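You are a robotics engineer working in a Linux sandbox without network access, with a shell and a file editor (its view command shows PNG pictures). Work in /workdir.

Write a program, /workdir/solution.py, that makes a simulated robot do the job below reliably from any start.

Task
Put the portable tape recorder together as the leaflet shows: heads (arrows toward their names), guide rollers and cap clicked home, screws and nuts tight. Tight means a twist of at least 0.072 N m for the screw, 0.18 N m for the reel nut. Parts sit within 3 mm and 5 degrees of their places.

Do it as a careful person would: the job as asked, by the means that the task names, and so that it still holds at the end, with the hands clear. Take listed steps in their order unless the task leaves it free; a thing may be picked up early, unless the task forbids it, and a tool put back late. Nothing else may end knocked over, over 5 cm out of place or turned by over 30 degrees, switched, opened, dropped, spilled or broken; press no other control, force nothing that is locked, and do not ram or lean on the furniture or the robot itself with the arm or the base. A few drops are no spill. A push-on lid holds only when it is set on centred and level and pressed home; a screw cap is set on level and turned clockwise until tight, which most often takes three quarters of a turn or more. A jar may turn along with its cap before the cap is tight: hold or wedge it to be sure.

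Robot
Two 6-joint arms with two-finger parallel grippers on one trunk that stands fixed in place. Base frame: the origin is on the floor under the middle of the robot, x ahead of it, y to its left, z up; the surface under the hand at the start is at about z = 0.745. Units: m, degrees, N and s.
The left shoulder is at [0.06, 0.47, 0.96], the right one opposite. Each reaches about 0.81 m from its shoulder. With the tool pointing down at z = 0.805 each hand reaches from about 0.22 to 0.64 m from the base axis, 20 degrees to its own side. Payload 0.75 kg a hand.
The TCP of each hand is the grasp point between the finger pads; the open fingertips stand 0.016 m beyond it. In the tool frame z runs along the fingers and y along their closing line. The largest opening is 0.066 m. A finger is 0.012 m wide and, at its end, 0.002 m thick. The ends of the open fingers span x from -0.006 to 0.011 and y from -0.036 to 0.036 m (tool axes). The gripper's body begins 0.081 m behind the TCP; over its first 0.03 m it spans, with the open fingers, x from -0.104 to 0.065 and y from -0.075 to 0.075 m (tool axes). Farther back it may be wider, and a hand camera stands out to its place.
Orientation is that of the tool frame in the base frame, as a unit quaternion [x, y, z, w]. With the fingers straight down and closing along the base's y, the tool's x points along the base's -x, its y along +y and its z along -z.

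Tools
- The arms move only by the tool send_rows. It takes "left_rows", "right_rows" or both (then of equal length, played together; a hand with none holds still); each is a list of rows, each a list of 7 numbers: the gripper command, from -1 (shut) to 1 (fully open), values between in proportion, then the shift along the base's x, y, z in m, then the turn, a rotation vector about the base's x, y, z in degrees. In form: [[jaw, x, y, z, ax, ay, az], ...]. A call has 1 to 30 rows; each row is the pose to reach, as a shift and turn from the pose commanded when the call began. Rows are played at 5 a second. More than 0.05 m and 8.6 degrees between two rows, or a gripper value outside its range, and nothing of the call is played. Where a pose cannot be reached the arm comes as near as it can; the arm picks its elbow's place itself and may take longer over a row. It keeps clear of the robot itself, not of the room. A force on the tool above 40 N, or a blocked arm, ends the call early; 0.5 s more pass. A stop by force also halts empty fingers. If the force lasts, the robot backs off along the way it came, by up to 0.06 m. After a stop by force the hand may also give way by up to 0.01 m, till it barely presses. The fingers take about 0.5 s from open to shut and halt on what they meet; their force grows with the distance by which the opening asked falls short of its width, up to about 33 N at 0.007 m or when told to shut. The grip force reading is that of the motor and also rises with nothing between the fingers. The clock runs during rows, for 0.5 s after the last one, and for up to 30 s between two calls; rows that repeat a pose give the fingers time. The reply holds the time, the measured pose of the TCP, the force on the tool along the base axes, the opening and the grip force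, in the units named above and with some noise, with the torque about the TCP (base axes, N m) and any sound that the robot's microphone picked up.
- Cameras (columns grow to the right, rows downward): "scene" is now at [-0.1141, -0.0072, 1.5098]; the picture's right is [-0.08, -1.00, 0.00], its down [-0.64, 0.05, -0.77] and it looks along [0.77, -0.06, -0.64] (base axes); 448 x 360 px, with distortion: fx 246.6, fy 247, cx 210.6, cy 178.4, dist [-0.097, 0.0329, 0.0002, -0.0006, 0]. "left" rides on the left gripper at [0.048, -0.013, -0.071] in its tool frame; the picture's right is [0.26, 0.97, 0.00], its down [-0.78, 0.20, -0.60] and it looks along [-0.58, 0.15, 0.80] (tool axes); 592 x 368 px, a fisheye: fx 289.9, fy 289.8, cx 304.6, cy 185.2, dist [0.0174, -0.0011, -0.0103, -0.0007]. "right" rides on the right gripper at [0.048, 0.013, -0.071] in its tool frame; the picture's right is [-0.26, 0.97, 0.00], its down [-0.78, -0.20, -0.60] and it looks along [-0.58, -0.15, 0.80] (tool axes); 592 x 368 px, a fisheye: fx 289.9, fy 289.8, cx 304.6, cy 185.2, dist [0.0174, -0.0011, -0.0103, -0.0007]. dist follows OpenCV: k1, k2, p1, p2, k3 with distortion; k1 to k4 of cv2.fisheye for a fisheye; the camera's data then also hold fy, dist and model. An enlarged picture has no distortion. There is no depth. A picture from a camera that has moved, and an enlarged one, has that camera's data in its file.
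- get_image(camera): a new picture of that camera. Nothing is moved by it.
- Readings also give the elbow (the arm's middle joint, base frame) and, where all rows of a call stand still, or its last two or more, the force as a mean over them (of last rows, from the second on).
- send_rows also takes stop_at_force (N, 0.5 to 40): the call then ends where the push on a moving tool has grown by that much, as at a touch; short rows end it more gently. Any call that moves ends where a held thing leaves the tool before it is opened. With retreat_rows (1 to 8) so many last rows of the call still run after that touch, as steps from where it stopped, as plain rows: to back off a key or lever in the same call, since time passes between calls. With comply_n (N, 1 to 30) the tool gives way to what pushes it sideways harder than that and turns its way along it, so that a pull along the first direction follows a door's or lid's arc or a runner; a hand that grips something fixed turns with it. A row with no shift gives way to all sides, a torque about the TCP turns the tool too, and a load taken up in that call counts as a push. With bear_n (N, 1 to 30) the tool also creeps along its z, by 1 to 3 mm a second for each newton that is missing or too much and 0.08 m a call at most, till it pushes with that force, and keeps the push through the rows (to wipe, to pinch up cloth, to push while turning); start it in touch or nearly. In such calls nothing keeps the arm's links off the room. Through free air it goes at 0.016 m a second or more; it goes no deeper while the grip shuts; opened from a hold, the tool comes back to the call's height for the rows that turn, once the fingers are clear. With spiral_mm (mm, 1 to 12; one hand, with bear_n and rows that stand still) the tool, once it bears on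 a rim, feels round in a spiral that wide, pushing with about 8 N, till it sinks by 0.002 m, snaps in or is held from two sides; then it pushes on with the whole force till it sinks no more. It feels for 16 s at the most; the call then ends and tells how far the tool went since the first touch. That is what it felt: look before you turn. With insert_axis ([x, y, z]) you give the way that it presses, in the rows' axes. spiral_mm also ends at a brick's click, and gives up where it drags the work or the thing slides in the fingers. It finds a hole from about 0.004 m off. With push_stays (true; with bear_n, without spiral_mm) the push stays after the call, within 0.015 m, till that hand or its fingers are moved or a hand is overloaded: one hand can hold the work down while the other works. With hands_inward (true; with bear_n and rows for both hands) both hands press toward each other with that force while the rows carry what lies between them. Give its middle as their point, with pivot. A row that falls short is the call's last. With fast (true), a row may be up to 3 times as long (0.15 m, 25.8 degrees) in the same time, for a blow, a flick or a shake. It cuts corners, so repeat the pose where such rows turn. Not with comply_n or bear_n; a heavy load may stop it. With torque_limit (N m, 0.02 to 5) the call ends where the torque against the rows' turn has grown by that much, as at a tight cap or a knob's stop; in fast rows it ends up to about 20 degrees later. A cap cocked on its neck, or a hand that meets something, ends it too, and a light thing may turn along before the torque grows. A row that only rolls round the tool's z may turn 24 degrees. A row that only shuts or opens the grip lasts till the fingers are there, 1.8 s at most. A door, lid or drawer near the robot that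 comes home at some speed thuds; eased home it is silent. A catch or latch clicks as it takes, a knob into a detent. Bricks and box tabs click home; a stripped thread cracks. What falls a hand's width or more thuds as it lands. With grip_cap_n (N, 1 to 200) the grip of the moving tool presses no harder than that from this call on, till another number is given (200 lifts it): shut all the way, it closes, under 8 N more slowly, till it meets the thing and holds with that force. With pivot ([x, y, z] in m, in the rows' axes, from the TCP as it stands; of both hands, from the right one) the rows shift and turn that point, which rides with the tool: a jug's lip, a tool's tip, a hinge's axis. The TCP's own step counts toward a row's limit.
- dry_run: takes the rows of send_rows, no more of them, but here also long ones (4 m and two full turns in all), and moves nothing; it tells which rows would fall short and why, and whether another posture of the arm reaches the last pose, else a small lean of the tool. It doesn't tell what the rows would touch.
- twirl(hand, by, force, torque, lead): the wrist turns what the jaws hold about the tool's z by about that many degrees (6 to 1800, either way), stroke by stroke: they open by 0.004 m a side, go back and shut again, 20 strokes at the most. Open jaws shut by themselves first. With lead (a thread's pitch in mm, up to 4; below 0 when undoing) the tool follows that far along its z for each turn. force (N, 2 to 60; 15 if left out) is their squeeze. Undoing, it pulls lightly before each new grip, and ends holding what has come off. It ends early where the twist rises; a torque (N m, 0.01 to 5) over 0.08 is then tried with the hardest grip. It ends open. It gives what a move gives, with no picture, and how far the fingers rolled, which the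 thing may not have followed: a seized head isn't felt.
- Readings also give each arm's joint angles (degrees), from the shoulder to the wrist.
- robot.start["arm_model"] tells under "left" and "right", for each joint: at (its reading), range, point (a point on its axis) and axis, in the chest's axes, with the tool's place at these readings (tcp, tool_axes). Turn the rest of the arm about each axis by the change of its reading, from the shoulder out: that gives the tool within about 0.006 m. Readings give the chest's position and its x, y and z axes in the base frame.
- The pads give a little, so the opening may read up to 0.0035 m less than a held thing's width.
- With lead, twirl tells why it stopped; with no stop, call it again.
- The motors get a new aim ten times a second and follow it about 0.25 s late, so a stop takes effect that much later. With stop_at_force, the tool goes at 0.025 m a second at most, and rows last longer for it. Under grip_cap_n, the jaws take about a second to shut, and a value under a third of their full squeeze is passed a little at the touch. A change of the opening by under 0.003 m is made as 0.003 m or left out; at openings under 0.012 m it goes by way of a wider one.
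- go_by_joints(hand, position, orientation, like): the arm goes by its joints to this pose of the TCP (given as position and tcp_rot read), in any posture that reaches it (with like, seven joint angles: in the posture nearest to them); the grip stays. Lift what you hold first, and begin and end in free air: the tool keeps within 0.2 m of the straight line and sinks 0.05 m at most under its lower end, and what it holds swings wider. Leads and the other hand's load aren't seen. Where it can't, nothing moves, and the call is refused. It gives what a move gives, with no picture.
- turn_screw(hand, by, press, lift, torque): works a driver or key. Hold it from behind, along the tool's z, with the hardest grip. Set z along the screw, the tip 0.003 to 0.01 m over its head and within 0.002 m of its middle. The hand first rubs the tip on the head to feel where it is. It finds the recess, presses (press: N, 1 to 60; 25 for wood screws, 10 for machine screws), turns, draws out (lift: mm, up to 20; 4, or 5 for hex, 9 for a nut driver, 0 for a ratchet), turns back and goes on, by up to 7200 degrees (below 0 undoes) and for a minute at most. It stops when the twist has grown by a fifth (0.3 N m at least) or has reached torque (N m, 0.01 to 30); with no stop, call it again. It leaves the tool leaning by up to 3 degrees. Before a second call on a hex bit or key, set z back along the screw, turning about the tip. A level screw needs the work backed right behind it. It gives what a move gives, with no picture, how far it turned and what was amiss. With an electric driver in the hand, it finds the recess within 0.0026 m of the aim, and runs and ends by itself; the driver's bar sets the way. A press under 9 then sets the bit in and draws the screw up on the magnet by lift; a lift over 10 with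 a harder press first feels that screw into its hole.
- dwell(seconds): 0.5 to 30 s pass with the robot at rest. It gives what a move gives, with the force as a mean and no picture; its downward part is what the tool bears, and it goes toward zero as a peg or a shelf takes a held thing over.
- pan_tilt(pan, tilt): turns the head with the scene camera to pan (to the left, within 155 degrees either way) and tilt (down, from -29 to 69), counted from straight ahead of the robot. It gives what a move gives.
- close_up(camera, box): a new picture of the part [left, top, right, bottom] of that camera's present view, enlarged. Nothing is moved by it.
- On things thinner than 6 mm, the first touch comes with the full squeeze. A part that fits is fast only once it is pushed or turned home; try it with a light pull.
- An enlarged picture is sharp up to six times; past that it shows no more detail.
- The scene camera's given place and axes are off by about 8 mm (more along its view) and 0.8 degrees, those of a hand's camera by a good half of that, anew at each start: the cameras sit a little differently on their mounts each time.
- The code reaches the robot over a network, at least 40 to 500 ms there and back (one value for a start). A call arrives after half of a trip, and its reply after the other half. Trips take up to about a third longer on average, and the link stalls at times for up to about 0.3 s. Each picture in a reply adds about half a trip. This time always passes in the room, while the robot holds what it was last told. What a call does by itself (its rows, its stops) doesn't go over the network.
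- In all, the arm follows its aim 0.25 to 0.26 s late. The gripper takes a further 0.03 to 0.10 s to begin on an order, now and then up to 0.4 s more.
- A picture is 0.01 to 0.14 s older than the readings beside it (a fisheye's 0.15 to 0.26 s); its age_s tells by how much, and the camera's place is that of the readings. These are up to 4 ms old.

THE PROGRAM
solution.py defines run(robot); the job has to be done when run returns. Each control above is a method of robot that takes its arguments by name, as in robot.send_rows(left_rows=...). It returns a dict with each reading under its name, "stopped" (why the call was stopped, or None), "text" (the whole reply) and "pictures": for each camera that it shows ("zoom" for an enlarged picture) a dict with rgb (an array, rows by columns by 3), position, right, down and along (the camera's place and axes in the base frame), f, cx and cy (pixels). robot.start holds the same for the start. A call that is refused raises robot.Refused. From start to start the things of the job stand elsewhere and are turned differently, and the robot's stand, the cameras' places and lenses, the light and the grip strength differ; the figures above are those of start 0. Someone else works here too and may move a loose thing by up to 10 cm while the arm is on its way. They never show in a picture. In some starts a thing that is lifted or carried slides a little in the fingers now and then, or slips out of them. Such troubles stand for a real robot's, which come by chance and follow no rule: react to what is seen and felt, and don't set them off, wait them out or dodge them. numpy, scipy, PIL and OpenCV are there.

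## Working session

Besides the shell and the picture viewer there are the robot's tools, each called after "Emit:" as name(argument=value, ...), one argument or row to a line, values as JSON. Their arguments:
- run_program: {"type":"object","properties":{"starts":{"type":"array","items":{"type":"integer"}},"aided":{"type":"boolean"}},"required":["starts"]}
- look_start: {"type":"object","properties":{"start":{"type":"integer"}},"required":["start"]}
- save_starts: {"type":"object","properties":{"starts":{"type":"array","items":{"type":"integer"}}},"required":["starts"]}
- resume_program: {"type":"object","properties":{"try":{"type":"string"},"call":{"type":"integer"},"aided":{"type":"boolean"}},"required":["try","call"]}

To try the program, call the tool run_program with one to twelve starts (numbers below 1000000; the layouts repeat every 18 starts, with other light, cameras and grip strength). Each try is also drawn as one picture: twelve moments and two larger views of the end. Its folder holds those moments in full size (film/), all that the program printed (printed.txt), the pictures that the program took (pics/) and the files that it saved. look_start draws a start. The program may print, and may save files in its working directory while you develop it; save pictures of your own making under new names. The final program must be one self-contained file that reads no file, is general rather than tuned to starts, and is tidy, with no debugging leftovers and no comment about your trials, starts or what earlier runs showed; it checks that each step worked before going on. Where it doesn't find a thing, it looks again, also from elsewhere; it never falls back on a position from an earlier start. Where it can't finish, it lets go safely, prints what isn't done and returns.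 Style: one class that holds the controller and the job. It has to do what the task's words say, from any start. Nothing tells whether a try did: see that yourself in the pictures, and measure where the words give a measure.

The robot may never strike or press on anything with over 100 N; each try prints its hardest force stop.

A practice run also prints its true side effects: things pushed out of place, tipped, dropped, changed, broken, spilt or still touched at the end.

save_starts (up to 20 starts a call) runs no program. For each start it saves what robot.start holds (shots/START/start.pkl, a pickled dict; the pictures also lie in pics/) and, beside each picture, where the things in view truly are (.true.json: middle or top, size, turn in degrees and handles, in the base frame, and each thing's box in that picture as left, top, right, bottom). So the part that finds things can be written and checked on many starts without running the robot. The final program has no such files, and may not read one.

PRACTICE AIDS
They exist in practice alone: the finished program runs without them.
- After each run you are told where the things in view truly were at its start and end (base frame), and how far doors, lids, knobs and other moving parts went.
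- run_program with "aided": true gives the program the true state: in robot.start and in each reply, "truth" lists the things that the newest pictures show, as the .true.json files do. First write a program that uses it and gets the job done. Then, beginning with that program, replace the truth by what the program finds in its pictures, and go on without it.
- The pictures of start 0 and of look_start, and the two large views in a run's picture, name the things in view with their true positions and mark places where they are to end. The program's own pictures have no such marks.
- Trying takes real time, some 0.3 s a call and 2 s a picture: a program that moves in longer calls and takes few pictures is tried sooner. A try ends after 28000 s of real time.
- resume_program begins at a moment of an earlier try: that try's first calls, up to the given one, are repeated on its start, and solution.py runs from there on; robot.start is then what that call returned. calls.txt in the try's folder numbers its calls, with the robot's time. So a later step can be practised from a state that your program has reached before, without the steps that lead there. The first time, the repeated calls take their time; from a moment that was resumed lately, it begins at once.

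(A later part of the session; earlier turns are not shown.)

```bash
cd /workdir/dev; cat src/f_job.py; cat src/d_plan.py
```

```text
    # ---- bringing a held part onto its seat

    def over(self, seat, goal, height):
        """The tool's pose that holds the part so high (mm) over its goal; on its way in, over the hole that it passes."""
        aside = np.zeros(2)
        for thing in self.things:
            if thing.seat and thing.name == seat.through and height > seat.clear - 3:
                aside = 0.7 * (thing.pose @ inv(thing.seat.pose) @ seat.pose - seat.pose)[:2, 3] / MM
        return self.recorder() @ shift(*aside, height) @ goal @ inv(self.held.pose)

    def height_above(self, hand, goal):
        """How far (mm) the held part is above its goal."""
        return (self.tool(hand) @ self.held.pose - self.recorder() @ goal)[2, 3] / MM

    def sight_both(self, hand, seat, loose):
        view = self.look(hand)
        self.sight_held(view, loose)
        self.sight_recorder(view)
        for thing in self.things:
            if thing.seat and thing.name == seat.through:
                self.measure(view, thing)

    def offer(self, hand, seat, goal):
        """Holds the part in line with its seat, just clear of the pin or hole."""
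        self.travel(hand, self.over(seat, goal, seat.clear + 20))
        self.offered = SimpleNamespace(thing=self.held, seat=seat, pose=shift(z=seat.rest) @ goal, hand=hand)
        for loose, height, within in ((True, 7, 1), (False, 3, 0.5)):
            self.sight_both(hand, seat, loose)
            self.settle(hand, self.over(seat, goal, seat.clear + height), within, 6)

    def slide(self, hand, seat, goal):
        """Lowers the held part to where it rests. Caught at the mouth, it circles; farther down, it is pushed harder."""
        radii, pushes = [1.2, 2.2, 3], [6, 10, 15]
        for depth in (0.5, 2.8):
            self.creep(hand, self.over(seat, goal, max(seat.clear - depth, seat.rest)), 0.6, 4)
        while (height := self.height_above(hand, goal)) > seat.rest + 1:
            self.check_grip(hand, self.held)
            self.follow(hand, line(self.over(seat, goal, height), self.over(seat, goal, max(height - 5, seat.rest - 3)), 2))
            now = self.height_above(hand, goal)
            if now > max(height - 1.5, seat.rest + 1):
                if now > seat.clear - 4 and radii:
                    circle = disc(radii.pop(0), corners=8)
                    self.follow(hand, [shift(*spot) @ self.over(seat, goal, now - 1) for spot in (*circle / 2, *circle, (0, 0))], pushes=3)
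                elif now <= seat.clear - 4 and pushes:
                    self.follow(hand, [self.over(seat, goal, now - 1)] * 3, pushes=pushes.pop(0))
                else:
                    return now < seat.rest + 3.5
        return True

    def press(self, hand, most):
        """Pushes straight down ever harder, till a snap is heard."""
        aim = self.tool(hand)
        for push in np.linspace(10, most, 5):
            if self.snapped or self.follow(hand, [aim] * 3, pushes=push - np.array([4, 2, 0])):
                break
            aim[2, 3] = self.tool(hand)[2, 3]
        self.follow(hand, [self.tool(hand)] * 2)
        return self.snapped

    def press_in(self, hand, seat, goal):
        """Presses the held part into its catch, setting it straight before each push; False if it stands on the rim."""
        for most in (26, 30, 34):
            self.sight_both(hand, seat, most > 26)
            if most > 26 and self.height_above(hand, goal) > seat.clear - 2:
                return False
            self.settle(hand, self.over(seat, goal, min(self.height_above(hand, goal), seat.rest)), 0.7, 4)
            self.held.latched = self.press(hand, most)
            if self.held.latched:
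                break
        if self.held.latched and self.held.kind.period == 360:
            self.sight_both(hand, seat, True)
            self.follow(hand, [self.over(seat, goal, self.height_above(hand, goal))] * 4, pushes=(4, 4, 8, 12))
        return True

    def swing(self, hand, seat, by, drop=0, push=0):
        """Turns the gripped part about its seat's axis."""
        start, centre = self.tool(hand), (self.recorder() @ seat.pose)[:3, 3]
        shares = np.linspace(0, 1, int(abs(by) / 8) + 3)[1:]
        self.follow(hand, [shift(z=-drop * share) @ swung(start, centre, by * share) for share in shares], pushes=push)

    def insert(self, seat):
        """Fetches a part and slides it onto its seat; there it is clicked in, or started on its thread."""
        hand, goal = self.fetch(seat)
        thing, self.snapped = self.held, False
        clicks = seat.task == "click" and (thing.kind.period < 360 or abs(yaw_of(goal)) < 15)
        for _ in range(3):
            self.offer(hand, seat, goal)
            if self.slide(hand, seat, goal) and (not clicks or self.press_in(hand, seat, goal)):
                break
            self.lift(hand, seat.clear + 5 - self.height_above(hand, goal))
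        else:
            raise Mishap(f"the {seat.name} does not go onto its place")
        if seat.task == "screw":
            self.swing(hand, seat, -50, 1, 4)
        self.follow(hand, [self.tool(hand)])
        self.release(hand)
        thing.pose, thing.seat = inv(self.recorder()) @ thing.pose, seat
        self.inspect(hand, thing)
        self.leg, self.offered, self.barred = None, None, []

    # ---- working on a part that is on its seat

    def height_of(self, thing):
        return (thing.pose - thing.seat.pose)[2, 3] / MM

    def upright(self, thing):
        """The pose in the world that a fitted part has when it stands straight on its seat."""
        yaw = yaw_of(thing.pose) * (thing.kind.period > 90)
        return self.recorder() @ thing.seat.pose @ shift(z=self.height_of(thing)) @ turn("z", yaw)

    def measure(self, view, thing):
        """Measures how a part sits on its seat; False if it does not show there."""
        part, guess, loose = thing.kind, self.upright(thing), 1.5 if thing.name == "head cover" else 0.5
        self.restated(view, thing)
        found = fit(view, part.shape, guess, spread((loose, loose, 2), (loose ** -1, loose ** -1, 5)), 4)
        if thing.seat.task == "click" and part.period == 360 and not thing.latched:
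            self.paint(view, view.hand)
            found = find(view, part, [np.eye(4)], guess[:3, 3], 0.002, ((1, 1, 2), (5, 5, 6)), 2)
        pose = inv(self.recorder()) @ found.pose
        shows = (found.score > (0.25 if thing.name == "screw" or thing.latched else 0.42)
                 and np.linalg.norm((pose - thing.seat.pose)[:2, 3]) < 4 * MM and tilt_of(pose) < 14)
        if shows:
            thing.pose = pose
        return shows

    def inspect(self, hand, thing):
        """Looks at a part on its seat. One that is not there is struck off."""
        view = self.look(hand)
        self.sight_recorder(view)
        if not self.measure(view, thing):
            self.offered = SimpleNamespace(thing=thing, seat=thing.seat, pose=thing.pose, hand=hand)
            self.things = [other for other in self.things if other is not thing]
            raise Mishap(f"the {thing.name} does not show on its place")

    def plan_stroke(self, thing, pose, penalty):
        stroke = best_stroke(thing.kind, pose, self.reliefs(thing), penalty, thing.kind.period < 90)
        if not np.isfinite(stroke.cost):
            raise Mishap(f"the {thing.name} cannot be gripped on its place")
        return stroke

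    def clasp(self, thing, stroke):
        """Grips a fitted part."""
        hand = stroke.hand
        self.travel(hand, shift(z=22) @ self.upright(thing) @ stroke.grasp, min(thing.kind.width + 9, 66))
        self.inspect(hand, thing)
        self.settle(hand, shift(z=8) @ self.upright(thing) @ stroke.grasp, 0.8)
        self.settle(hand, self.upright(thing) @ stroke.grasp, 0.7, 4)
        self.grip(hand, 0)
        self.check_grip(hand, thing)

    def unclasp(self, hand, thing):
        self.grip(hand, min(thing.kind.width + 9, 66))
        self.lift(hand, 22)
        self.inspect(hand, thing)

    def set_home(self, thing):
        """Sees that a loosely fitting part is all the way down."""
        if self.height_of(thing) > 2.5:
            stroke = self.plan_stroke(thing, self.upright(thing), abs(TURNS))
            self.clasp(thing, stroke)
            self.follow(stroke.hand, line(self.tool(stroke.hand), shift(z=-self.height_of(thing)) @ self.tool(stroke.hand), 1), pushes=6)
            thing.pose[2, 3] = thing.seat.pose[2, 3] + MM
            self.unclasp(stroke.hand, thing)
        if self.height_of(thing) > 2.8:
            raise Mishap(f"the {thing.name} does not go all the way down")

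    def aim_head(self, thing):
        """Turns a head's arrow toward its name, or as far that way as the hand can; once there, presses it home."""
        left = abs(wrapped(yaw_of(thing.pose) + TURNS))
        stroke = self.plan_stroke(thing, self.upright(thing), left / 40 + 2 * (left > 7) + abs(TURNS) / 500)
        self.clasp(thing, stroke)
        left, self.snapped = wrapped(yaw_of(thing.pose) + stroke.by), False
        by = stroke.by - left * (abs(left) < 12)
        self.swing(stroke.hand, thing.seat, by + np.sign(by), 0, 2)
        thing.pose = thing.pose @ turn("z", by)
        if abs(left) < 12 and not thing.latched and self.press(stroke.hand, 32):
            thing.latched, thing.pose[2, 3] = True, thing.seat.pose[2, 3]
        self.unclasp(stroke.hand, thing)

    def push_home(self, thing):
        """Presses on a part from above with the fingertips."""
        gap = 14 if thing.name == "guide roller" else 1
        top = shift(z=corners_of(thing.kind.shape)[:, 2].max() / MM)
        grasps = tools_for((top @ turn("z", np.arange(0, 360, 10)))[:, None], LEANS, 0.01).reshape(-1, 4, 4)
        costs = np.array([tool_costs(hand, shift(z=2) @ self.upright(thing) @ grasps, self.reliefs(), gap) for hand in HANDS])
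        if not np.isfinite(costs.min()):
            raise Mishap(f"the top of the {thing.name} is out of reach")
        hand, grasp, self.snapped = HANDS[costs.min(1).argmin()], grasps[costs.min(0).argmin()], False
        self.travel(hand, shift(z=20) @ self.upright(thing) @ grasp, 40)
        self.inspect(hand, thing)
        self.settle(hand, shift(z=4) @ self.upright(thing) @ grasp, 0.8, gap=gap)
        self.creep(hand, shift(z=-2) @ self.upright(thing) @ grasp, 0.8)
        if self.press(hand, 22 if thing.latched else 37):
            thing.latched, thing.pose[2, 3] = True, thing.seat.pose[2, 3]
        self.lift(hand, 22)
        self.grip(hand, 40)
        self.inspect(hand, thing)

    def click(self, thing):
        """Sees that a part is clicked home, and that a head's arrow points at its name. A part that stays down after
        two of the hardest pushes is home, even if its snap was not heard."""
        head, twists, pushes = thing.kind.period == 360, 0, 0
        while twists + pushes < 6:
            askew = abs(wrapped(yaw_of(thing.pose))) * head
            thing.latched |= pushes > 1 and askew < 10 and self.height_of(thing) < 1.5
            aimed = askew < (2.5 if twists < 2 else 4)
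            if thing.latched and aimed and (pushes or head * tilt_of(thing.pose) < 1.5):
                return
            if (not aimed) if thing.latched else (askew > 10 or head and twists < pushes):
                self.aim_head(thing)
                twists += 1
            else:
                self.push_home(thing)
                pushes += 1
        raise Mishap(f"the {thing.name} does not click home")

    def twist_on(self, hand, seat):
        """The clockwise twist (N m) that the hand exerts about a seat's axis."""
        lever = self.tool(hand)[:3, 3] - (self.recorder() @ seat.pose)[:3, 3]
        return (self.reply[hand + "_moment"] + np.cross(lever, self.reply[hand + "_ft_force"]))[2]

    def tighten(self, thing):
        """Turns a screw or nut clockwise, stroke by stroke, till it is down and the fingers slip on it. If the twist never
        tells so, it has been turned on well past the length of its thread."""
        seat, (lowest, slip) = thing.seat, (0.9, 0.15) if thing.name == "screw" else (0, 0.26)
        stroke = self.plan_stroke(thing, self.recorder() @ seat.pose, np.where(TURNS < 0, 200 / abs(TURNS + 0.01), np.inf))
        hand, angles = stroke.hand, np.linspace(0, stroke.by, 2 * int(-stroke.by / 16) + 3)

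        def tool(angle, up=0):
            return shift(z=up + max(lowest - self.height_of(thing), 0)) @ self.upright(thing) @ turn("z", angle) @ stroke.grasp

        self.clasp(thing, stroke)
        advance, left, stiff = -stroke.by / 360 * seat.pitch, seat.rest + 2, 0
        for count in itertools.count(1):
            left = min(left, self.height_of(thing) + 2.5)
            thing.pose[2, 3] -= np.clip(self.height_of(thing), 0, advance) * MM
            self.follow(hand, [tool(angle) for angle in angles[1:]], 0, pushes=2)
            if self.holds(hand, thing):
                left, stiff = left - advance, (stiff + 1) * (self.twist_on(hand, seat) > slip and self.height_of(thing) < 1.5)
            if left < 0 or stiff > 2 or count * advance > seat.rest + 5:
                break
            self.glide(hand, [tool(angle, 3) for angle in (*angles[::-2], 0)] + [tool(0)], thing.kind.width + 12, fast=True)
            if count % 4 == 0:
                self.inspect(hand, thing)
            self.creep(hand, tool(0), 1, 2)
        self.unclasp(hand, thing)
        if self.height_of(thing) > 2 or not stiff and (left > 0 or thing.name == "reel nut"):
            raise Mishap(f"the {thing.name} is not tight yet")

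    # ---- the job

    def next_seat(self):
        """The first seat in the leaflet's order that needs work. Screws and nuts are started in pairs, then tightened."""
        for step in LEAFLET:
            unfinished = [seat for seat in step if not (self.thing_on(seat) and self.thing_on(seat).done)]
            if unfinished:
                return min(unfinished, key=lambda seat: seat.task == "screw" and bool(self.thing_on(seat)))
        return None

    def advance(self, seat):
        thing = self.thing_on(seat)
        if thing:
            {"set": self.set_home, "click": self.click, "screw": self.tighten}[seat.task](thing)
            thing.done = True
        else:
            self.insert(seat)

    def let_go(self):
        """Puts what is held back where it was taken, and opens and raises the hands."""
        if self.held and self.holds(self.leg.hand, self.held):
            self.offered = None
            with suppress(Mishap):
                self.lift(self.leg.hand, 40)
                self.put_down(self.leg.hand, self.leg.start)
        self.things, self.held = [thing for thing in self.things if thing is not self.held], None
        for hand in HANDS:
            if not self.arms[hand].parked:
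                self.grip(hand, min(self.gap(hand) + 10, 66))
                self.follow(hand, line(self.tool(hand), shift(z=30) @ self.tool(hand), 7))

    def recover(self):
        """Frees the hands and takes stock. A part that was lost over its seat may have landed on it."""
        self.let_go()
        self.barred += [self.leg] * bool(self.leg)
        offered, self.offered, self.leg = self.offered, None, None
        if offered:
            thing = offered.thing
            thing.seat, thing.pose = offered.seat, offered.pose
            self.things = [other for other in self.things if other is not thing] + [thing]
            with suppress(Mishap):
                self.hover(offered.hand, self.pose_of(thing)[:3, 3], backs=(70, 100))
                self.inspect(offered.hand, thing)
            self.offered = None
        self.survey()

    def run(self):
        """Works through the leaflet. After a mishap it takes stock and goes on from what it then finds."""
        self.reply = self.robot.pan_tilt(pan=0, tilt=48)
        mishaps, shaken = Counter(), True
        while (seat := self.next_seat()) and mishaps[id(seat)] < 8:
            try:
                if shaken:
                    self.recover()
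                else:
                    self.advance(seat)
                shaken = False
            except (Mishap, self.robot.Refused, ValueError) as mishap:
                print(f"{seat.name}: {mishap}")
                mishaps[id(seat)] += 1
                shaken = True
        if self.next_seat():
            self.let_go()
            print("Not done:", ", ".join(seat.name for seat in SEATS if not (self.thing_on(seat) and self.thing_on(seat).done)))
        for hand in HANDS:
            self.park(hand)


def run(robot):
    Assembler(robot).run()


# ---------------------------------------------------------------- choosing grasps
# A relief is a map of the heights of everything on the table, in cells of a millimetre.

LEANS, TURNS = np.arange(-140, 141, 5), np.arange(-240, 241, 10)
PAD_MIDDLE, PAD_HALF, FINGERTIP = 2.9, 5, 16


def cells(points):
    return ((points[..., :2] - MAP_CORNER) / MM).astype(np.int32).clip(0, np.array(MAP_SIZE) - 1)


def heights_at(relief, points):
    cell = cells(points)
    return relief[cell[..., 0], cell[..., 1]]


def reliefs_of(floor, shape):
    """The relief with its things grown by 1, 4 and 12 mm."""
    relief = floor.copy()
    for body in sorted(lumps(shape), key=lambda body: body.points[:, 2].max()):
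        cv2.fillConvexPoly(relief, cv2.convexHull(cells(body.points)[:, ::-1].copy()), float(body.points[:, 2].max()))
    return [cv2.dilate(relief, cv2.getStructuringElement(cv2.MORPH_ELLIPSE, (2 * grown + 1,) * 2)) for grown in (1, 4, 12)]


def headroom(relief, poses, points):
    """For each pose, how far (mm) the lowest of some points that ride with it stays above a relief."""
    lowest = []
    for some in np.array_split(np.float32(poses), len(poses) // 1000 + 1):
        spots = np.float32(points) @ some[:, :3, :3].transpose(0, 2, 1) + some[:, None, :3, 3]
        lowest.append((spots[..., 2] - heights_at(relief, spots)).min(1))
    return np.concatenate(lowest) / MM


def tools_for(holds, leans, room, bite=9):
    """Tool poses that take holds with the middle of the pads, or nearer their lower corner where room (mm) is short,
    and no farther than `bite` from the fingertips."""
    tools = holds @ leaning(0, leans)
    sine, cosine = tools[..., 2, 0], np.maximum(-tools[..., 2, 2], 0.3)
    inset = np.minimum(PAD_HALF, 0.5 * room / np.maximum(abs(sine), 1e-3))
    x, z = PAD_MIDDLE - np.sign(sine) * (PAD_HALF - inset), FINGERTIP - np.minimum((room - inset * abs(sine)) / cosine, bite)
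    tools[..., :3, 3] -= (x[..., None] * tools[..., :3, 0] + z[..., None] * tools[..., :3, 2]) * MM
    return tools


def rise_for(tools, relief, gap):
    """How far (mm) tool poses must be raised for the fingertips to clear a relief."""
    return np.maximum(-headroom(relief, tools, hand_points(gap)[0]), 0)


def tool_costs(hand, tools, reliefs, gap, give=1):
    """How bad tool poses are for an arm, if they may be raised by `give` mm over what stands around; infinite if unfit."""
    flat = tools.reshape(-1, 4, 4)
    costs = ramp(180 - tilt_of(flat), 5, 61) + np.where(abs(flat[:, 2, 1]) < 0.25, 0, np.inf)
    able = np.isfinite(costs)
    costs[able] += strain(hand, flat[able])
    able = np.isfinite(costs)
    flat, body = flat[able], hand_points(gap)[1]
    needed, wished = (rise_for(flat, relief, gap) for relief in reliefs[:2])
    costs[able] += (np.where(needed > give, np.inf, 0.15 * needed) + 0.1 * wished.clip(max=8)
                    + ramp(-headroom(reliefs[1], flat, body) - wished.clip(max=give), -15, -3)
                    + 0.5 * (headroom(reliefs[2], flat, body) < 3))
    return costs.reshape(tools.shape[:-2])


def copies(part, pose):
    """The poses that are the same as one, for a part that is symmetric about its axis."""
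    return pose @ turn("z", np.arange(0, 360, part.period if abs(pose[2, 2]) > 0.9 else 360))


def nearest_copy(part, pose, other):
    alike = copies(part, pose)
    return alike[np.einsum("kij,ij->k", alike[:, :3, :3], other[:3, :3]).argmax()]


def grasp_costs(part, poses, reliefs, give=1):
    """Costs by pose, hand, hold and lean."""
    tools = tools_for((poses[:, None] @ part.holds)[:, :, None], LEANS, part.room, part.bite)
    return np.stack([tool_costs(hand, tools, reliefs, part.width + 9, give) for hand in HANDS], 1)


def footprint(part):
    """Points all through a part."""
    points = []
    for body in lumps(part.shape):
        points += [np.linspace(body.points.mean(0), corner, 2 + int(part.radius / 0.008)) for corner in body.points]
    return np.unique((np.vstack(points) / 0.004).round() * 0.004, axis=0)


def parking_poses(part, reliefs, bare):
    """Ways to put a part down on bare spots of the table."""
    space = cv2.distanceTransform(np.uint8(bare & (reliefs[0] < TABLE + MM)), cv2.DIST_L2, 3)[::10, ::10]
    spots = np.stack(np.indices(space.shape), -1) * 10 * MM + MAP_CORNER
    poses = []
    for anchor in ((0.34, 0), (0.42, 0), (0.38, 0.14), (0.38, -0.14), (0.42, 0.3), (0.42, -0.3)):
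        merit = np.minimum(space * MM, part.radius + 0.03) - 0.25 * np.linalg.norm(spots - anchor, axis=-1)
        spot = frame(origin=(*spots[np.unravel_index(merit.argmax(), merit.shape)], TABLE))
        poses += [spot @ turn("z", np.arange(0, 360, 15)) @ rest for rest in part.rests]
    blocked = np.float32(cv2.dilate(np.uint8(~bare), np.ones((13, 13), np.uint8)) | (reliefs[2] > TABLE + MM)) * 2
    return [each[headroom(blocked, each, footprint(part)) > 0] for each in poses]


def first_leg(part, pose, goals, goal_costs, reliefs, bare, barred=()):
    """The first move on the cheapest way from a resting pose to one of the goals, if need be over spots on the table."""
    starts = copies(part, pose)
    give = min(np.ptp(carry(pose, corners_of(part.shape))[:, 2]) / MM / 2 - 1, 9)
    start_costs = grasp_costs(part, starts, reliefs, give)
    for leg in barred:
        start_costs[:, HANDS.index(leg.hand), :, abs(LEANS - leg.lean) < 8] += 1.5
    ends, end_costs = goals, goal_costs
    if (start_costs.min(0) + goal_costs.min(0)).min() > 3:
        groups = [each for each in parking_poses(part, reliefs, bare) if len(each)]
        spots = np.concatenate(groups or [np.zeros((0, 4, 4))])
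        costs = grasp_costs(part, spots, reliefs)
        leaving = np.concatenate([np.broadcast_to(block.min(0), block.shape) if part.period < 90 and abs(each[0, 2, 2]) > 0.9
                                  else block for each, block in zip(groups, np.split(costs, np.cumsum([len(g) for g in groups])))]
                                 or [costs])
        ends = np.concatenate([goals, spots])
        for _ in range(3):
            onward = (leaving + end_costs.min(0)).min((1, 2, 3)) + 2.5
            end_costs = np.concatenate([goal_costs, costs + onward[:, None, None, None]])
    totals = start_costs.min(0) + end_costs.min(0)
    hand, hold, lean = np.unravel_index(totals.argmin(), totals.shape)
    start, end = (each[:, hand, hold, lean].argmin() for each in (start_costs, end_costs))
    rise = rise_for(tools_for(starts[start] @ part.holds[hold], LEANS[[lean]], part.room, part.bite), reliefs[1], part.width + 9)[0]
    return SimpleNamespace(cost=totals.min(), rise=min(rise, give), hand=HANDS[hand], hold=part.holds[hold], lean=LEANS[lean],
                           start=starts[start], end=ends[end], last=end < len(goals))


def best_stroke(part, pose, reliefs, penalty, anywhere):
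    """The hand, grasp and turn (degrees) that turn a fitted part best, with a penalty for each of the TURNS."""
    costs = grasp_costs(part, pose @ turn("z", np.arange(0, 360, 10)), reliefs)
    back, forth = (np.maximum.accumulate([np.roll(costs, -way * step, 0) for step in range(25)]) for way in (-1, 1))
    totals = np.concatenate([back[:0:-1], forth])[:, :36 if anywhere else 1] + penalty[:, None, None, None, None]
    by, start, hand, hold, lean = np.unravel_index(totals.argmin(), totals.shape)
    return SimpleNamespace(cost=totals.min(), hand=HANDS[hand], by=TURNS[by],
                           grasp=tools_for(turn("z", 10 * start) @ part.holds[hold], LEANS[lean], part.room, part.bite))
```

```bash
cd /workdir/dev; sed -n 283,315p src/e_robot.py; cat src/a_geom.py
```

```text
                if thing is self.held:
                    view.screens += placed(lumps(thing.kind.shape), tool @ thing.pose)
                elif thing.seat:
                    view.screens += placed(lumps(thing.kind.shape), self.pose_of(thing))
        return view

    def observe(self, view, shape, predict, least):
        """Corrects the errors' estimate by where a shape, predicted from them in the camera's frame, shows in a view.
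        Where it shows poorly, the estimate may be worse than thought, or the recorder may have been pushed."""
        guess, pushed, best = predict(self.errors), np.zeros((36, 36)), None
        gain = np.array([apart(guess, predict(self.errors + step)) for step in 1e-5 * np.eye(36)]).T / 1e-5
        pushed[PLACE, PLACE] = spread((8, 8, 0), (0, 0, 2.5))
        for doubt, needed in ((self.doubt, 0), (2 * self.doubt, 0), (self.doubt + pushed, 0.7)):
            covariance = gain @ doubt @ gain.T + spread(0.15, 0.08)
            wide = best or np.trace(covariance[3:, 3:]) > np.radians(0.75) ** 2
            found = fit(view, shape, view.pose @ guess, covariance, 8 if wide else 0)
            if not best or found.score > max(best[0].score + 0.1, needed):
                best = found, doubt, covariance
            if best[0].score > 0.68:
                break
        found, doubt, covariance = best
        if found.score < least:
            return False
        spreads = doubt @ gain.T
        self.errors = self.errors + spreads @ np.linalg.solve(covariance, apart(view.pose @ guess, found.pose))
        self.doubt = doubt - spreads @ np.linalg.solve(np.eye(6) + found.information @ covariance, found.information) @ spreads.T
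        return True

    def sight_recorder(self, view, least=0.4):
        hand, joints, (things, shape) = view.hand, self.joints(view.hand), self.landmarks()
        return self.observe(self.restated(view, *things), shape, lambda errors: inv(
            self.tool(hand, errors, joints) @ self.mount(hand, errors)) @ self.recorder(errors), least)

"""Assembles the portable tape recorder with two arms, guided by models fitted to the cameras' pictures.

Poses are 4 x 4 matrices in metres. Shapes are written in millimetres, angles in degrees; joint angles are radians.
"""
import itertools
from collections import Counter
from contextlib import suppress
from types import SimpleNamespace

import cv2
import numpy as np
from scipy import fft
from scipy.optimize import lsq_linear
from scipy.spatial import ConvexHull
from scipy.spatial.transform import Rotation

MM = 1e-3
TABLE = 0.745
DECK = 69.5 * MM
TRUNK_FRONT, TRUNK_TOP = 0.183, 0.865
SIDE_TABLE = ((24, 0.865), (120, 0.95))  # millimetres past the table's right edge, and the height to keep above there
MAP_CORNER, MAP_SIZE = np.array([0.1, -0.75]), (850, 1500)
HANDS = ("left", "right")


# ---------------------------------------------------------------- poses

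def frame(axes=np.eye(3), origin=(0, 0, 0)):
    pose = np.eye(4)
    pose[:3, :3], pose[:3, 3] = axes, origin
    return pose


def shift(x=0, y=0, z=0):
    """A translation in millimetres."""
    return frame(origin=np.array([x, y, z], float) * MM)


def turn(axis, degrees):
    """Rotations about "x", "y" or "z", one for each angle given."""
    angle = np.radians(degrees)
    i, j = {"x": (1, 2), "y": (2, 0), "z": (0, 1)}[axis]
    pose = np.broadcast_to(np.eye(4), np.shape(angle) + (4, 4)).copy()
    pose[..., i, i] = pose[..., j, j] = np.cos(angle)
    pose[..., j, i], pose[..., i, j] = np.sin(angle), -np.sin(angle)
    return pose


def inv(pose):
    return np.linalg.inv(pose)


def carry(pose, points):
    return np.asarray(points) @ pose[:3, :3].T + pose[:3, 3]


def unit(vectors):
    vectors = np.asarray(vectors, float)
    return vectors / np.maximum(np.linalg.norm(vectors, axis=-1, keepdims=True), 1e-12)


def rotvec(axes):
    return Rotation.from_matrix(axes).as_rotvec()


def nudged(pose, step):
    """The pose after a shift and a turn (six numbers) in its own frame."""
    return pose @ frame(Rotation.from_rotvec(step[3:]).as_matrix(), step[:3])


def apart(pose, other):
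    """The step that nudges one pose into the other."""
    between = inv(pose) @ other
    return np.r_[between[:3, 3], rotvec(between[:3, :3])]


def spread(millimetres, degrees):
    """The covariance of a step."""
    return np.diag(np.r_[np.ones(3) * millimetres * MM, np.radians(np.ones(3) * degrees)] ** 2)


def seen_from(pose, covariance):
    """A covariance of steps in one frame, restated in the frame in which that one has the given pose."""
    lever = np.zeros((6, 6))
    lever[:3, :3] = lever[3:, 3:] = pose[:3, :3]
    lever[:3, 3:] = np.cross(pose[:3, 3], pose[:3, :3].T).T
    return lever @ covariance @ lever.T


def yaw_of(pose):
    return np.degrees(np.arctan2(pose[..., 1, 0], pose[..., 0, 0]))


def tilt_of(pose):
    return np.degrees(np.arccos(np.clip(pose[..., 2, 2], -1, 1)))


def wrapped(degrees, period=360):
    return (degrees + period / 2) % period - period / 2


def righted(pose):
    """The pose with its z turned straight up the shortest way."""
    axis = unit(np.cross(pose[:3, 2], (0, 0, 1))) * np.radians(tilt_of(pose))
    return frame(Rotation.from_rotvec(axis).as_matrix() @ pose[:3, :3], pose[:3, 3])


def swung(pose, centre, degrees):
    """The pose turned about the vertical through a point."""
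    return frame(origin=centre) @ turn("z", degrees) @ frame(origin=-np.asarray(centre)) @ pose


def leaning(azimuth, tilt):
    """A tool that points down and leans toward the azimuth; with a positive tilt its camera is underneath."""
    return turn("z", azimuth) @ turn("y", 180 - np.asarray(tilt))


# ---------------------------------------------------------------- arms

SHOULDER = {"left": np.array([0.06, 0.47, 0.96]), "right": np.array([0.06, -0.47, 0.96])}
UPPER_ARM, FOREARM, WRIST = np.hypot(0.3, 0.06), 0.3, 0.1998
ELBOW_SET = np.arctan2(0.06, 0.3)


def tool_at(hand, joints):
    """Forward kinematics: waist, shoulder, elbow, forearm roll, wrist pitch, wrist roll."""
    waist, shoulder, elbow, roll, pitch, spin = np.degrees(joints).T
    base = turn("z", waist)
    upper = base @ turn("y", shoulder + np.degrees(ELBOW_SET))
    fore = base @ turn("y", shoulder + elbow)
    tool = fore @ turn("z", roll) @ turn("y", pitch) @ turn("z", spin)
    links = UPPER_ARM * upper[..., :3, 2] + FOREARM * fore[..., :3, 2] + WRIST * tool[..., :3, 2]
    tool[..., :3, 3] = SHOULDER[hand] + links
    return tool


def wrist_of(hand, tool):
    return tool[..., :3, 3] - WRIST * tool[..., :3, 2] - SHOULDER[hand]


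def joints_for(hand, tool):
    """Inverse kinematics with the elbow up; a pose too far away gets the stretched arm."""
    wrist = wrist_of(hand, tool)
    far = np.linalg.norm(wrist, axis=-1).clip(0.05, UPPER_ARM + FOREARM - 1e-5)
    waist = np.arctan2(wrist[..., 1], wrist[..., 0])
    slope = np.arctan2(np.hypot(wrist[..., 0], wrist[..., 1]), wrist[..., 2])
    upper = slope - np.arccos((UPPER_ARM ** 2 + far ** 2 - FOREARM ** 2) / (2 * UPPER_ARM * far))
    fore = slope + np.arccos((FOREARM ** 2 + far ** 2 - UPPER_ARM ** 2) / (2 * FOREARM * far))
    rest = turn("y", -np.degrees(fore)) @ turn("z", -np.degrees(waist)) @ tool
    return np.stack([waist, upper - ELBOW_SET, fore - upper + ELBOW_SET, np.arctan2(rest[..., 1, 2], rest[..., 0, 2]),
                     np.arccos(rest[..., 2, 2].clip(-1, 1)), np.arctan2(rest[..., 2, 1], -rest[..., 2, 0])], -1)


def ramp(value, easy, limit):
    """A cost that grows from 0 at the easy value to 1 at the limit and is infinite past it."""
    share = np.maximum((value - easy) / (limit - easy), 0)
    return np.where(share > 1, np.inf, share ** 2)


def strain(hand, tool):
    """How awkward tool poses are for an arm; infinite where it cannot take them."""
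    wrist = wrist_of(hand, tool)
    _, _, _, roll, pitch, spin = np.moveaxis(np.degrees(joints_for(hand, tool)), -1, 0)
    return (2 * ramp(np.linalg.norm(wrist, axis=-1), 0.55, 0.598) + ramp(np.hypot(wrist[..., 0], wrist[..., 1]), 0.28, 0.19)
            + ramp(wrist[..., 0], 0.1, 0.0) + ramp(abs(roll), 40, 150) + ramp(pitch, 40, 15) + ramp(pitch, 90, 106)
            + ramp(abs(spin), 60, 166) / 2)
```

```bash
cd /workdir/dev; cat harness.py; cat exp8.py full.py sub.py; cat t_plan.py; ls
```

```text
"""dev only: logging wrappers round the program"""
import os,traceback,builtins,resource
from dbg import *
START=int(os.getcwd().split('start')[-1]) if 'start' in os.getcwd() else -1
F=open('log.txt','w') if START>=0 else sys.stdout
CALLS=[];N=[0];A=[None];FITS=[];VIEW=[None];LIMIT=dict(time=9e9,mishaps=99);MIS=[];TRUTH=[[]]
class Enough(Exception): pass
def say(*a):
    t=A[0].reply.get('time_s',0) if A[0] else 0
    print('%6.0f'%t,*[round(float(x),2) if isinstance(x,(float,np.floating)) else x.round(1) if isinstance(x,np.ndarray) and abs(x).max()>1 else x for x in a],file=F,flush=True)
def mmdeg(s): return (np.array(s)*[1e3,1e3,1e3,57.3,57.3,57.3]).round(1)
def save(im,tag):
    N[0]+=1;n=f'v{N[0]:03d}_{tag}.jpg'.replace(' ','_');cv2.imwrite(n,im[...,::-1],[1,85]);return n
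def wrap(name,before=None,after=None,cls=None):
    cls=cls or main.Assembler;f=getattr(cls,name)
    def g(*a,**k):
        c=before(*a,**k) if before else None
        r=f(*a,**k)
        if after: after(c,r,*a,**k)
        return r
    setattr(cls,name,g)
def flush():
    v=VIEW[0]
    if v is not None: save(v.im,getattr(v,'hand','head'));VIEW[0]=None
def keep(v,s,**k):
    pickle.dump(dict(jpg=cv2.imencode('.jpg',v.rgb[...,::-1],[1,98,cv2.IMWRITE_JPEG_SAMPLING_FACTOR,cv2.IMWRITE_JPEG_SAMPLING_FACTOR_444])[1],f=v.f,cx=v.centre[0],cy=v.centre[1],pose=v.pose,mats=s.mats,truth=TRUTH[0],things=[(t.name,t.pose,t.seat and SEATS_ID[id(t.seat)]+1,t is s.held,t.done) for t in s.things],**k),open('v%03d.pkl'%(N[0]+1),'wb'))
SEATS_ID={id(x):i for i,x in enumerate(SEATS)}
def _look(c,v,s,*a,**k):
    flush();v.im=(np.sqrt(v.rgb/255)*255).astype(np.uint8);VIEW[0]=v;say('look',v.hand,'-> v%03d'%(N[0]+1));del FITS[:]
    keep(v,s,tool=s.tool(v.hand),gap=s.gap(v.hand),rec=s.recorder())
def _over(c,v,s):
    flush();v.im=(np.sqrt(v.rgb/255)*255).astype(np.uint8);say('overview',v.size,'-> v%03d'%(N[0]+1));keep(v,s,err=s.head_error);N[0]+=1;v.n=N[0]
def _spot(c,r,s,v): say('  spot',FITS[-1][0].score,r[:3,3]*1e3,yaw_of(r));draw(v,RECORDER.shape,r,v.im)
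def _list(c,r,s,v,first):
    for t in s.things:
        draw(v,t.kind.shape,s.pose_of(t),v.im,(0,255,0) if t.seat else (255,0,0));cv2.putText(v.im,t.name[:6],tuple(np.int32(pixels(v,s.pose_of(t)[:3,3])+(15,-15)).tolist()),0,.6,(255,255,0),2)
    cv2.imwrite('v%03d_head.jpg'%v.n,v.im[...,::-1]);cv2.imwrite('v%03d_floor.png'%v.n,np.uint8(np.dstack([(s.reliefs()[0]-TABLE).clip(0,.08)*3000,(s.floor>TABLE+MM)*128,s.bare*90]))[::-2,::-2])
    say('SURVEY',len(s.things),'rec',s.recorder()[:3,3]*1e3,yaw_of(s.recorder()),'err',np.degrees(s.errors[0:6]),np.degrees(s.errors[12:18]),mmdeg(s.errors[30:]),'cpu',time.process_time(),'MB',resource.getrusage(0).ru_maxrss//1000)
def _things(c,r,v,wanted,height,*a): say('  things',height,' '.join(f'{n[:2]+n[-3:]}:{f.merit:.2f}' for n,f in r))
_fit=main.fit
def fit_(view,shape,guess,cov,keep=4):
    t=time.process_time();r=_fit(view,shape,guess,cov,keep);FITS.append((r,mmdeg(apart(guess,r.pose)),time.process_time()-t));return r
main.fit=fit_
def _n(*a,**k): return len(FITS)
def _obs(c,r,s,view,shape,predict,least):
    f,d,t=max(FITS[c:],key=lambda f:f[0].score);say('  rec' if len(shape)>5 else '  fingers',r,' '.join('%.2f'%f[0].score for f in FITS[c:]),f.points,d)
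    draw(view,shape,view.pose@predict(s.errors),VIEW[0].im,(255,0,0) if r else (255,0,255),9)
_sr=main.Assembler.sight_resting
def sight_resting(s,view,thing):
    c,n=thing.pose.copy(),len(FITS)
    try: r=_sr(s,view,thing);return r
    except Mishap: r='NO';raise
    finally:
        fs=[f[0] for f in FITS[n:] if hasattr(f[0],'colour')];f=min(fs,key=lambda f:np.linalg.norm(f.pose[:3,3]-thing.pose[:3,3])) if r!='NO' else max(fs,key=lambda f:f.colour+.8*f.score)
        say('  rest',thing.name,r,f.colour,f.score,'moved',(carry(f.pose,thing.kind.middle)-carry(c,thing.kind.middle))*1e3,'at',carry(f.pose,thing.kind.middle)*1e3,'tilt',tilt_of(f.pose));draw(view,thing.kind.shape,f.pose,view.im,(0,255,0),9)
def _held0(s,view,*a): return s.held.pose.copy(),len(FITS)
def _held(c,r,s,view,*a):
    h=s.held;g=h.kind.holds[0][:3,3];c,n=c
    say('  held',' '.join('%.2f'%f[0].score for f in FITS[n:]),'grip at',carry(h.pose,g)*1e3,'slid',(carry(h.pose,g)-carry(c,g))*1e3,np.degrees(rotvec(h.pose[:3,:3]@c[:3,:3].T)).round(1),'gap',s.gap(view.hand));draw(view,h.kind.shape,s.tool(view.hand)@h.pose,view.im,(0,255,0),9)
def _send0(s,hand,*a,**k):
    if s.reply['time_s']>LIMIT['time']: raise Enough
    return s.arms[hand].aim.copy(),s.joints(hand)
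def _send(c,r,s,hand,aims,*a,**k):
    CALLS.append(dict(hand=hand,aim0=c[0],q0=c[1],aim=aims[-1] if len(aims) else c[0],n=len(aims),q=s.joints(hand),lead=s.arms[hand].rising.copy(),F=s.reply[hand+'_ft_force'],M=s.reply[hand+'_moment'],t=s.reply['time_s'],w=s.gap(hand),stopped=r,caller=[sys._getframe(i).f_code.co_name for i in range(2,7)]))
    if r: say('  !!',r[:130],CALLS[-1]['caller'])
def _settle0(s,*a,**k): return len(CALLS)
def _settle(c,r,s,hand,goal,within,*a,**k): say('  settle',len(CALLS)-c,'calls, miss',s.tip_miss(hand,goal).round(1),'of',within,'Fz',s.reply[hand+'_ft_force'][2])
def _take0(s,thing,leg): say('TAKE',thing.name,leg.hand,'lean',leg.lean,'cost',leg.cost,'rise',leg.rise,'last',leg.last,'end',leg.end[:3,3]*1e3,round(yaw_of(leg.end)),round(tilt_of(leg.end)),'tilts',round(180-tilt_of(leg.start@leg.hold@leaning(0,leg.lean))),round(180-tilt_of(leg.end@leg.hold@leaning(0,leg.lean))),'cpu',time.process_time())
def _grip0(s,hand,gap):
    if gap==0 and VIEW[0] is not None and len(FITS)==1 and not hasattr(FITS[0][0],'colour') and s.leg: say('  second',FITS[0][0].score,FITS[0][1]);draw(VIEW[0],THINGS[s.leg.name].shape,FITS[0][0].pose,VIEW[0].im,(0,255,0),9)
def _grip(c,r,s,hand,gap,**k): say('  grip',gap,'->',s.gap(hand),s.reply[hand+'_gripper_force'])
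CUR=[None]
def off(s,hand):
    P=inv(s.recorder())@s.tool(hand)@(s.held.pose if s.held else TIP);return (P[:3,3]-CUR[0].pose[:3,3])*1e3,round(float(tilt_of(P)),1)
def _follow(c,r,s,hand,tools,gap=None,pushes=0,fast=False):
    who=sys._getframe(2).f_code.co_name
    if who in('slide','press','press_in','swing','set_home'): say('   ',who,len(tools),'push',round(float(np.max(pushes))),*off(s,hand),'F',np.round(s.reply[hand+'_ft_force']))
    if who=='tighten':
        t=s.tool(hand);say('    wind %.3f %.3f'%(s.twist_on(hand,CUR[0]),np.dot(s.reply[hand+'_moment'],-t[:3,2])),'lag',np.degrees(s.arms[hand].aim-s.joints(hand)).round(2),'gap',s.gap(hand),'h',s.height_of(s.thing_on(CUR[0])),'F',np.round(s.reply[hand+'_ft_force']))
def _creep0(s,hand,goal,*a): return len(CALLS),s.tip_miss(hand,goal).round(1)
def _creep(c,r,s,hand,goal,*a):
    if sys._getframe(2).f_code.co_name!='settle': say('    creep',r,len(CALLS)-c[0],*c[1],'|',*off(s,hand),'F',np.round(s.reply[hand+'_ft_force']))
def _measure(c,r,s,view,t):
    f=min(FITS[c:],key=lambda f:np.linalg.norm(f[0].pose-s.pose_of(t)))[0] if r else max(FITS[c:],key=lambda f:f[0].score)[0];rec=[x for x in TRUTH[0] if 'tape' in x['name']]
    near=[x for x in TRUTH[0] if x['name']==t.name and np.linalg.norm(np.array(x['centre'])-(s.recorder()@t.seat.pose)[:3,3])<.05]
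    say('  MEASURE',t.name,r,f.score,((t.pose-t.seat.pose)[:3,3]*1e3).round(1),'yaw',yaw_of(t.pose),'tilt',tilt_of(t.pose),'truth',[(round((x['centre'][2]-TABLE-DECK-t.seat.pose[2,3]-t.kind.middle[2])*1e3,1),float(wrapped(x['yaw']-rec[0]['yaw'])) if rec else None,x.get('tilt')) for x in near])
    draw(view,t.kind.shape,f.pose,view.im,(0,255,0) if r else (255,0,255),9)
def _adv0(s,seat): CUR[0]=seat;say('=====',seat.name,SEATS_ID[id(seat)],'finish' if s.thing_on(seat) else 'insert');dump(s)
def _stroke(c,r,s,t,pose,pen): say('STROKE',r.hand,r.by,'cost',r.cost,'tilt',180-tilt_of(pose@r.grasp))
def tell(*a):
    say('MISHAP' if sys.exc_info()[0] else 'PRINT',*a);builtins.print(*a)
    if sys.exc_info()[0]:
        say('   in',[f.name for f in traceback.extract_tb(sys.exc_info()[2]) if f.name!='g'] if sys.exc_info()[0] is Mishap else traceback.format_exc());MIS.append(a[0].split(':')[0])
        if MIS.count(MIS[-1])>=LIMIT['mishaps']: raise Enough
def _side(c,r,view,pose): say('  SIDE',r,'was',round(yaw_of(pose)),'truth',[x['yaw'] for x in TRUTH[0] if x['name']=='head cover'])
def install():
    wrap('closed_side',None,_side,main)
    main.Assembler.sight_resting=sight_resting;main.print=tell;wrap('find_things',None,_things,main)
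    for n,b,a in (('look',None,_look),('overview',None,_over),('spot_recorder',None,_spot),('list_things',None,_list),('observe',_n,_obs),('sight_held',_held0,_held),('send',_send0,_send),('settle',_settle0,_settle),('take',_take0,None),('grip',_grip0,_grip),('follow',None,_follow),('creep',_creep0,_creep),('measure',_n,_measure),('advance',_adv0,None),('plan_stroke',None,_stroke)): wrap(n,b,a)
class Counting:
    def __init__(s,robot): s.r=robot;s.n=0;s.start=robot.start;s.Refused=getattr(robot,'Refused',KeyError)
    def __getattr__(s,name):
        f=getattr(s.r,name)
        def g(**k):
            try: r=f(**k)
            except s.Refused as e: say('  REFUSED',name,str(e)[:200]);raise
            s.n+=1
            if r.get('truth') and r.get('pictures'): TRUTH[0]=r['truth']
            if name in('send_rows','go_by_joints'):
                extra=[l[:170] for l in r.get('text','').split('\n') if l and not l.startswith(('time_s','left_','right_','chest','head pan','left joints allow','right joints allow','stopped in','stops so far','truth'))]
                if extra: say('  ##',s.n,extra)
            return r
        return g
def dump(s):
    d={k:v for k,v in s.__dict__.items() if k not in('robot','floor','bare','reply','things','held','offered')};d['bare']=cv2.imencode('.png',np.uint8(s.bare))[1];d['floor']=cv2.imencode('.png',np.uint8(((s.floor-TABLE)*1e3).round().clip(0,255)))[1]
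    d['things']=[dict(t.__dict__,kind=None,seat=t.seat and SEATS_ID[id(t.seat)]+1) for t in s.things]
    pickle.dump(d,open('state%04d.pkl'%s.robot.n,'wb'));say('state at call',s.robot.n)
def restore(s,path):
    d=pickle.load(open(path,'rb'));s.__dict__.update(d);s.bare=cv2.imdecode(d['bare'],0)>0;s.floor=np.float32(cv2.imdecode(d['floor'],0)*MM+TABLE);s.held=s.offered=None
    if hasattr(s,'robot'): s.robot.n=int(path[-8:-4])
    s.things=[SimpleNamespace(**dict(t,kind=THINGS[t['name']],seat=t['seat'] and SEATS[t['seat']-1])) for t in d['things']]
def guarded(job):
    def run(robot):
        install();robot=Counting(robot);s=A[0]=main.Assembler(robot)
        try: job(s)
        except Enough: say('ENOUGH')
        except Exception: say('CRASH',traceback.format_exc())
        flush();pickle.dump(CALLS,open('calls.pkl','wb'));say('END',sum(t.done for t in s.things),'done; mishaps',len(MIS),'cpu',time.process_time(),'MB',resource.getrusage(0).ru_maxrss//1000)
    return run
def only(indices): main.LEAFLET=[x for x in ([s for s in step if SEATS_ID[id(s)] in indices] for step in LEAFLET) if x]
from harness import *
def job(s):
    LIMIT.update(time=600,mishaps=3)
    only({0:[0,1,2,3],1:[3,5],2:[6,7,8,9,10],3:[11,13,15]}[START//18%4]);s.run()
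run=guarded(job)
from harness import *
def job(s):
    LIMIT.update(time=4200,mishaps=5);s.run()
run=guarded(job)
"""usage: from sub import sub; sub('e_robot', old, new)"""
import glob,os
def sub(name,old,new,count=1):
    p=glob.glob(f'/workdir/dev/src/{name}*.py')[0] if '/' not in name else name
    s=open(p).read();assert s.count(old)>=1,('missing',old[:70]);assert count!=1 or s.count(old)==1,('many',old[:70])
    open(p,'w').write(s.replace(old,new))
def cut(name,start,end,new):
    p=glob.glob(f'/workdir/dev/src/{name}*.py')[0] if '/' not in name else name
    s=open(p).read();a=s.index(start);b=s.index(end,a+1) if end else len(s);open(p,'w').write(s[:a]+new+s[b:])
def build(): os.system('python3 /workdir/dev/build.py')
from t_surv import *
class Stop(Exception): pass
def assembler(tag):
    v=head_view(tag);found=pickle.load(open(f'/tmp/hv/r_{tag}.pkl','rb'))['found']
    for n,p,m in found:
        v.stuff&=~silhouette(v,placed(lumps(THINGS[n].shape),p),11 if THINGS[n].radius>.025 else 5)
    s=main.Assembler.__new__(main.Assembler);s.surveyed=v.R;s.errors=np.zeros(36);s.floor,s.bare=floor_of(v,v.table);s.things=[loose_thing(n,p,TABLE) for n,p,m in found];s.held=None;s.view=v
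    return s
if __name__=='__main__':
  k,n=map(int,sys.argv[1:3])
  for tag in (sys.argv[3:] or TAGS)[k::n]:
    s=assembler(tag);out=[];t0=time.process_time()
    for seat in SEATS:
        if seat.name=='head cover':
            th=next(t for t in s.things if t.name==seat.name)
            for spot in sorted(carry(th.pose,[(0,side*.08,0) for side in(-1,1)]),key=lambda p:p[0]):
                hand=HANDS[int(spot[1]<0)];G=[];s.travel=lambda h,g,gap:G.append(g)
                try: s.hover(hand,spot,backs=(130,170))
                except Mishap: out.append('nohover');continue
                sg=1 if hand=='right' else -1
                cam=G[0]@frame(np.array([[-.26*sg,.97,0],[-.78,-.2*sg,-.6],[-.58,-.15*sg,.8]]).T,(.048,.013*sg,-.071));e=carry(inv(th.pose),cam[:3,3])
                hem=carry(th.pose,level(np.c_[np.linspace(-60,60,40),np.full(40,16.5*np.sign(e[1]))],0));p=carry(inv(cam),hem);px=p[:,:2]/p[:,2:]*290+(304,185)
                ok=~hidden(hem,cam[:3,3],placed(fingers_shape(66,75,1),G[0])+s.scenery(th))&(px>(120,10)).all(1)&(px<(490,358)).all(1)
                out.append('(%.2f,%d)'%((abs(e[1])-.0165)/e[2],ok.sum()))
        opts=[]
        for th in s.things:
            if th.name==seat.name and not th.seat:
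                rel=s.reliefs(th);goals,costs=s.seat_costs(th.kind,seat,rel);opts.append((first_leg(th.kind,th.pose,s.recorder()@goals,costs,rel,s.bare),th))
        if not opts: out.append('MISSING');continue
        leg,th=min(opts,key=lambda o:o[0].cost);out.append('%.0f%s'%(leg.cost,'' if leg.last else '*'));th.seat=seat;th.pose=seat.pose.copy()
    print(tag,v.s if (v:=s.view) else 0,'%.0fs'%(time.process_time()-t0),*out,flush=True)
__pycache__
ba.py
base.py
build.py
dbg.py
exp1.py
exp2.py
exp3.py
exp4.py
exp5.py
exp6.py
exp7.py
exp8.py
exp_old.py
fake.py
fing.pkl
full.py
harness.py
m.png
m2.png
main.py
mkviews.py
mont.py
recviews.pkl
recviews2.pkl
scenes.png
src
sub.py
t_arm.py
t_col.py
t_ctl.py
t_dim.py
t_fing.py
t_grip.py
t_held.py
t_id.py
t_id2.py
t_id3.py
t_lay.py
t_ly.py
t_mos.py
t_one.py
t_parts.py
t_plan.py
t_rec.py
t_rec2.py
t_seat.py
t_seat2.py
t_side.py
t_side2.py
t_surv.py
tf.py
vis.py
```

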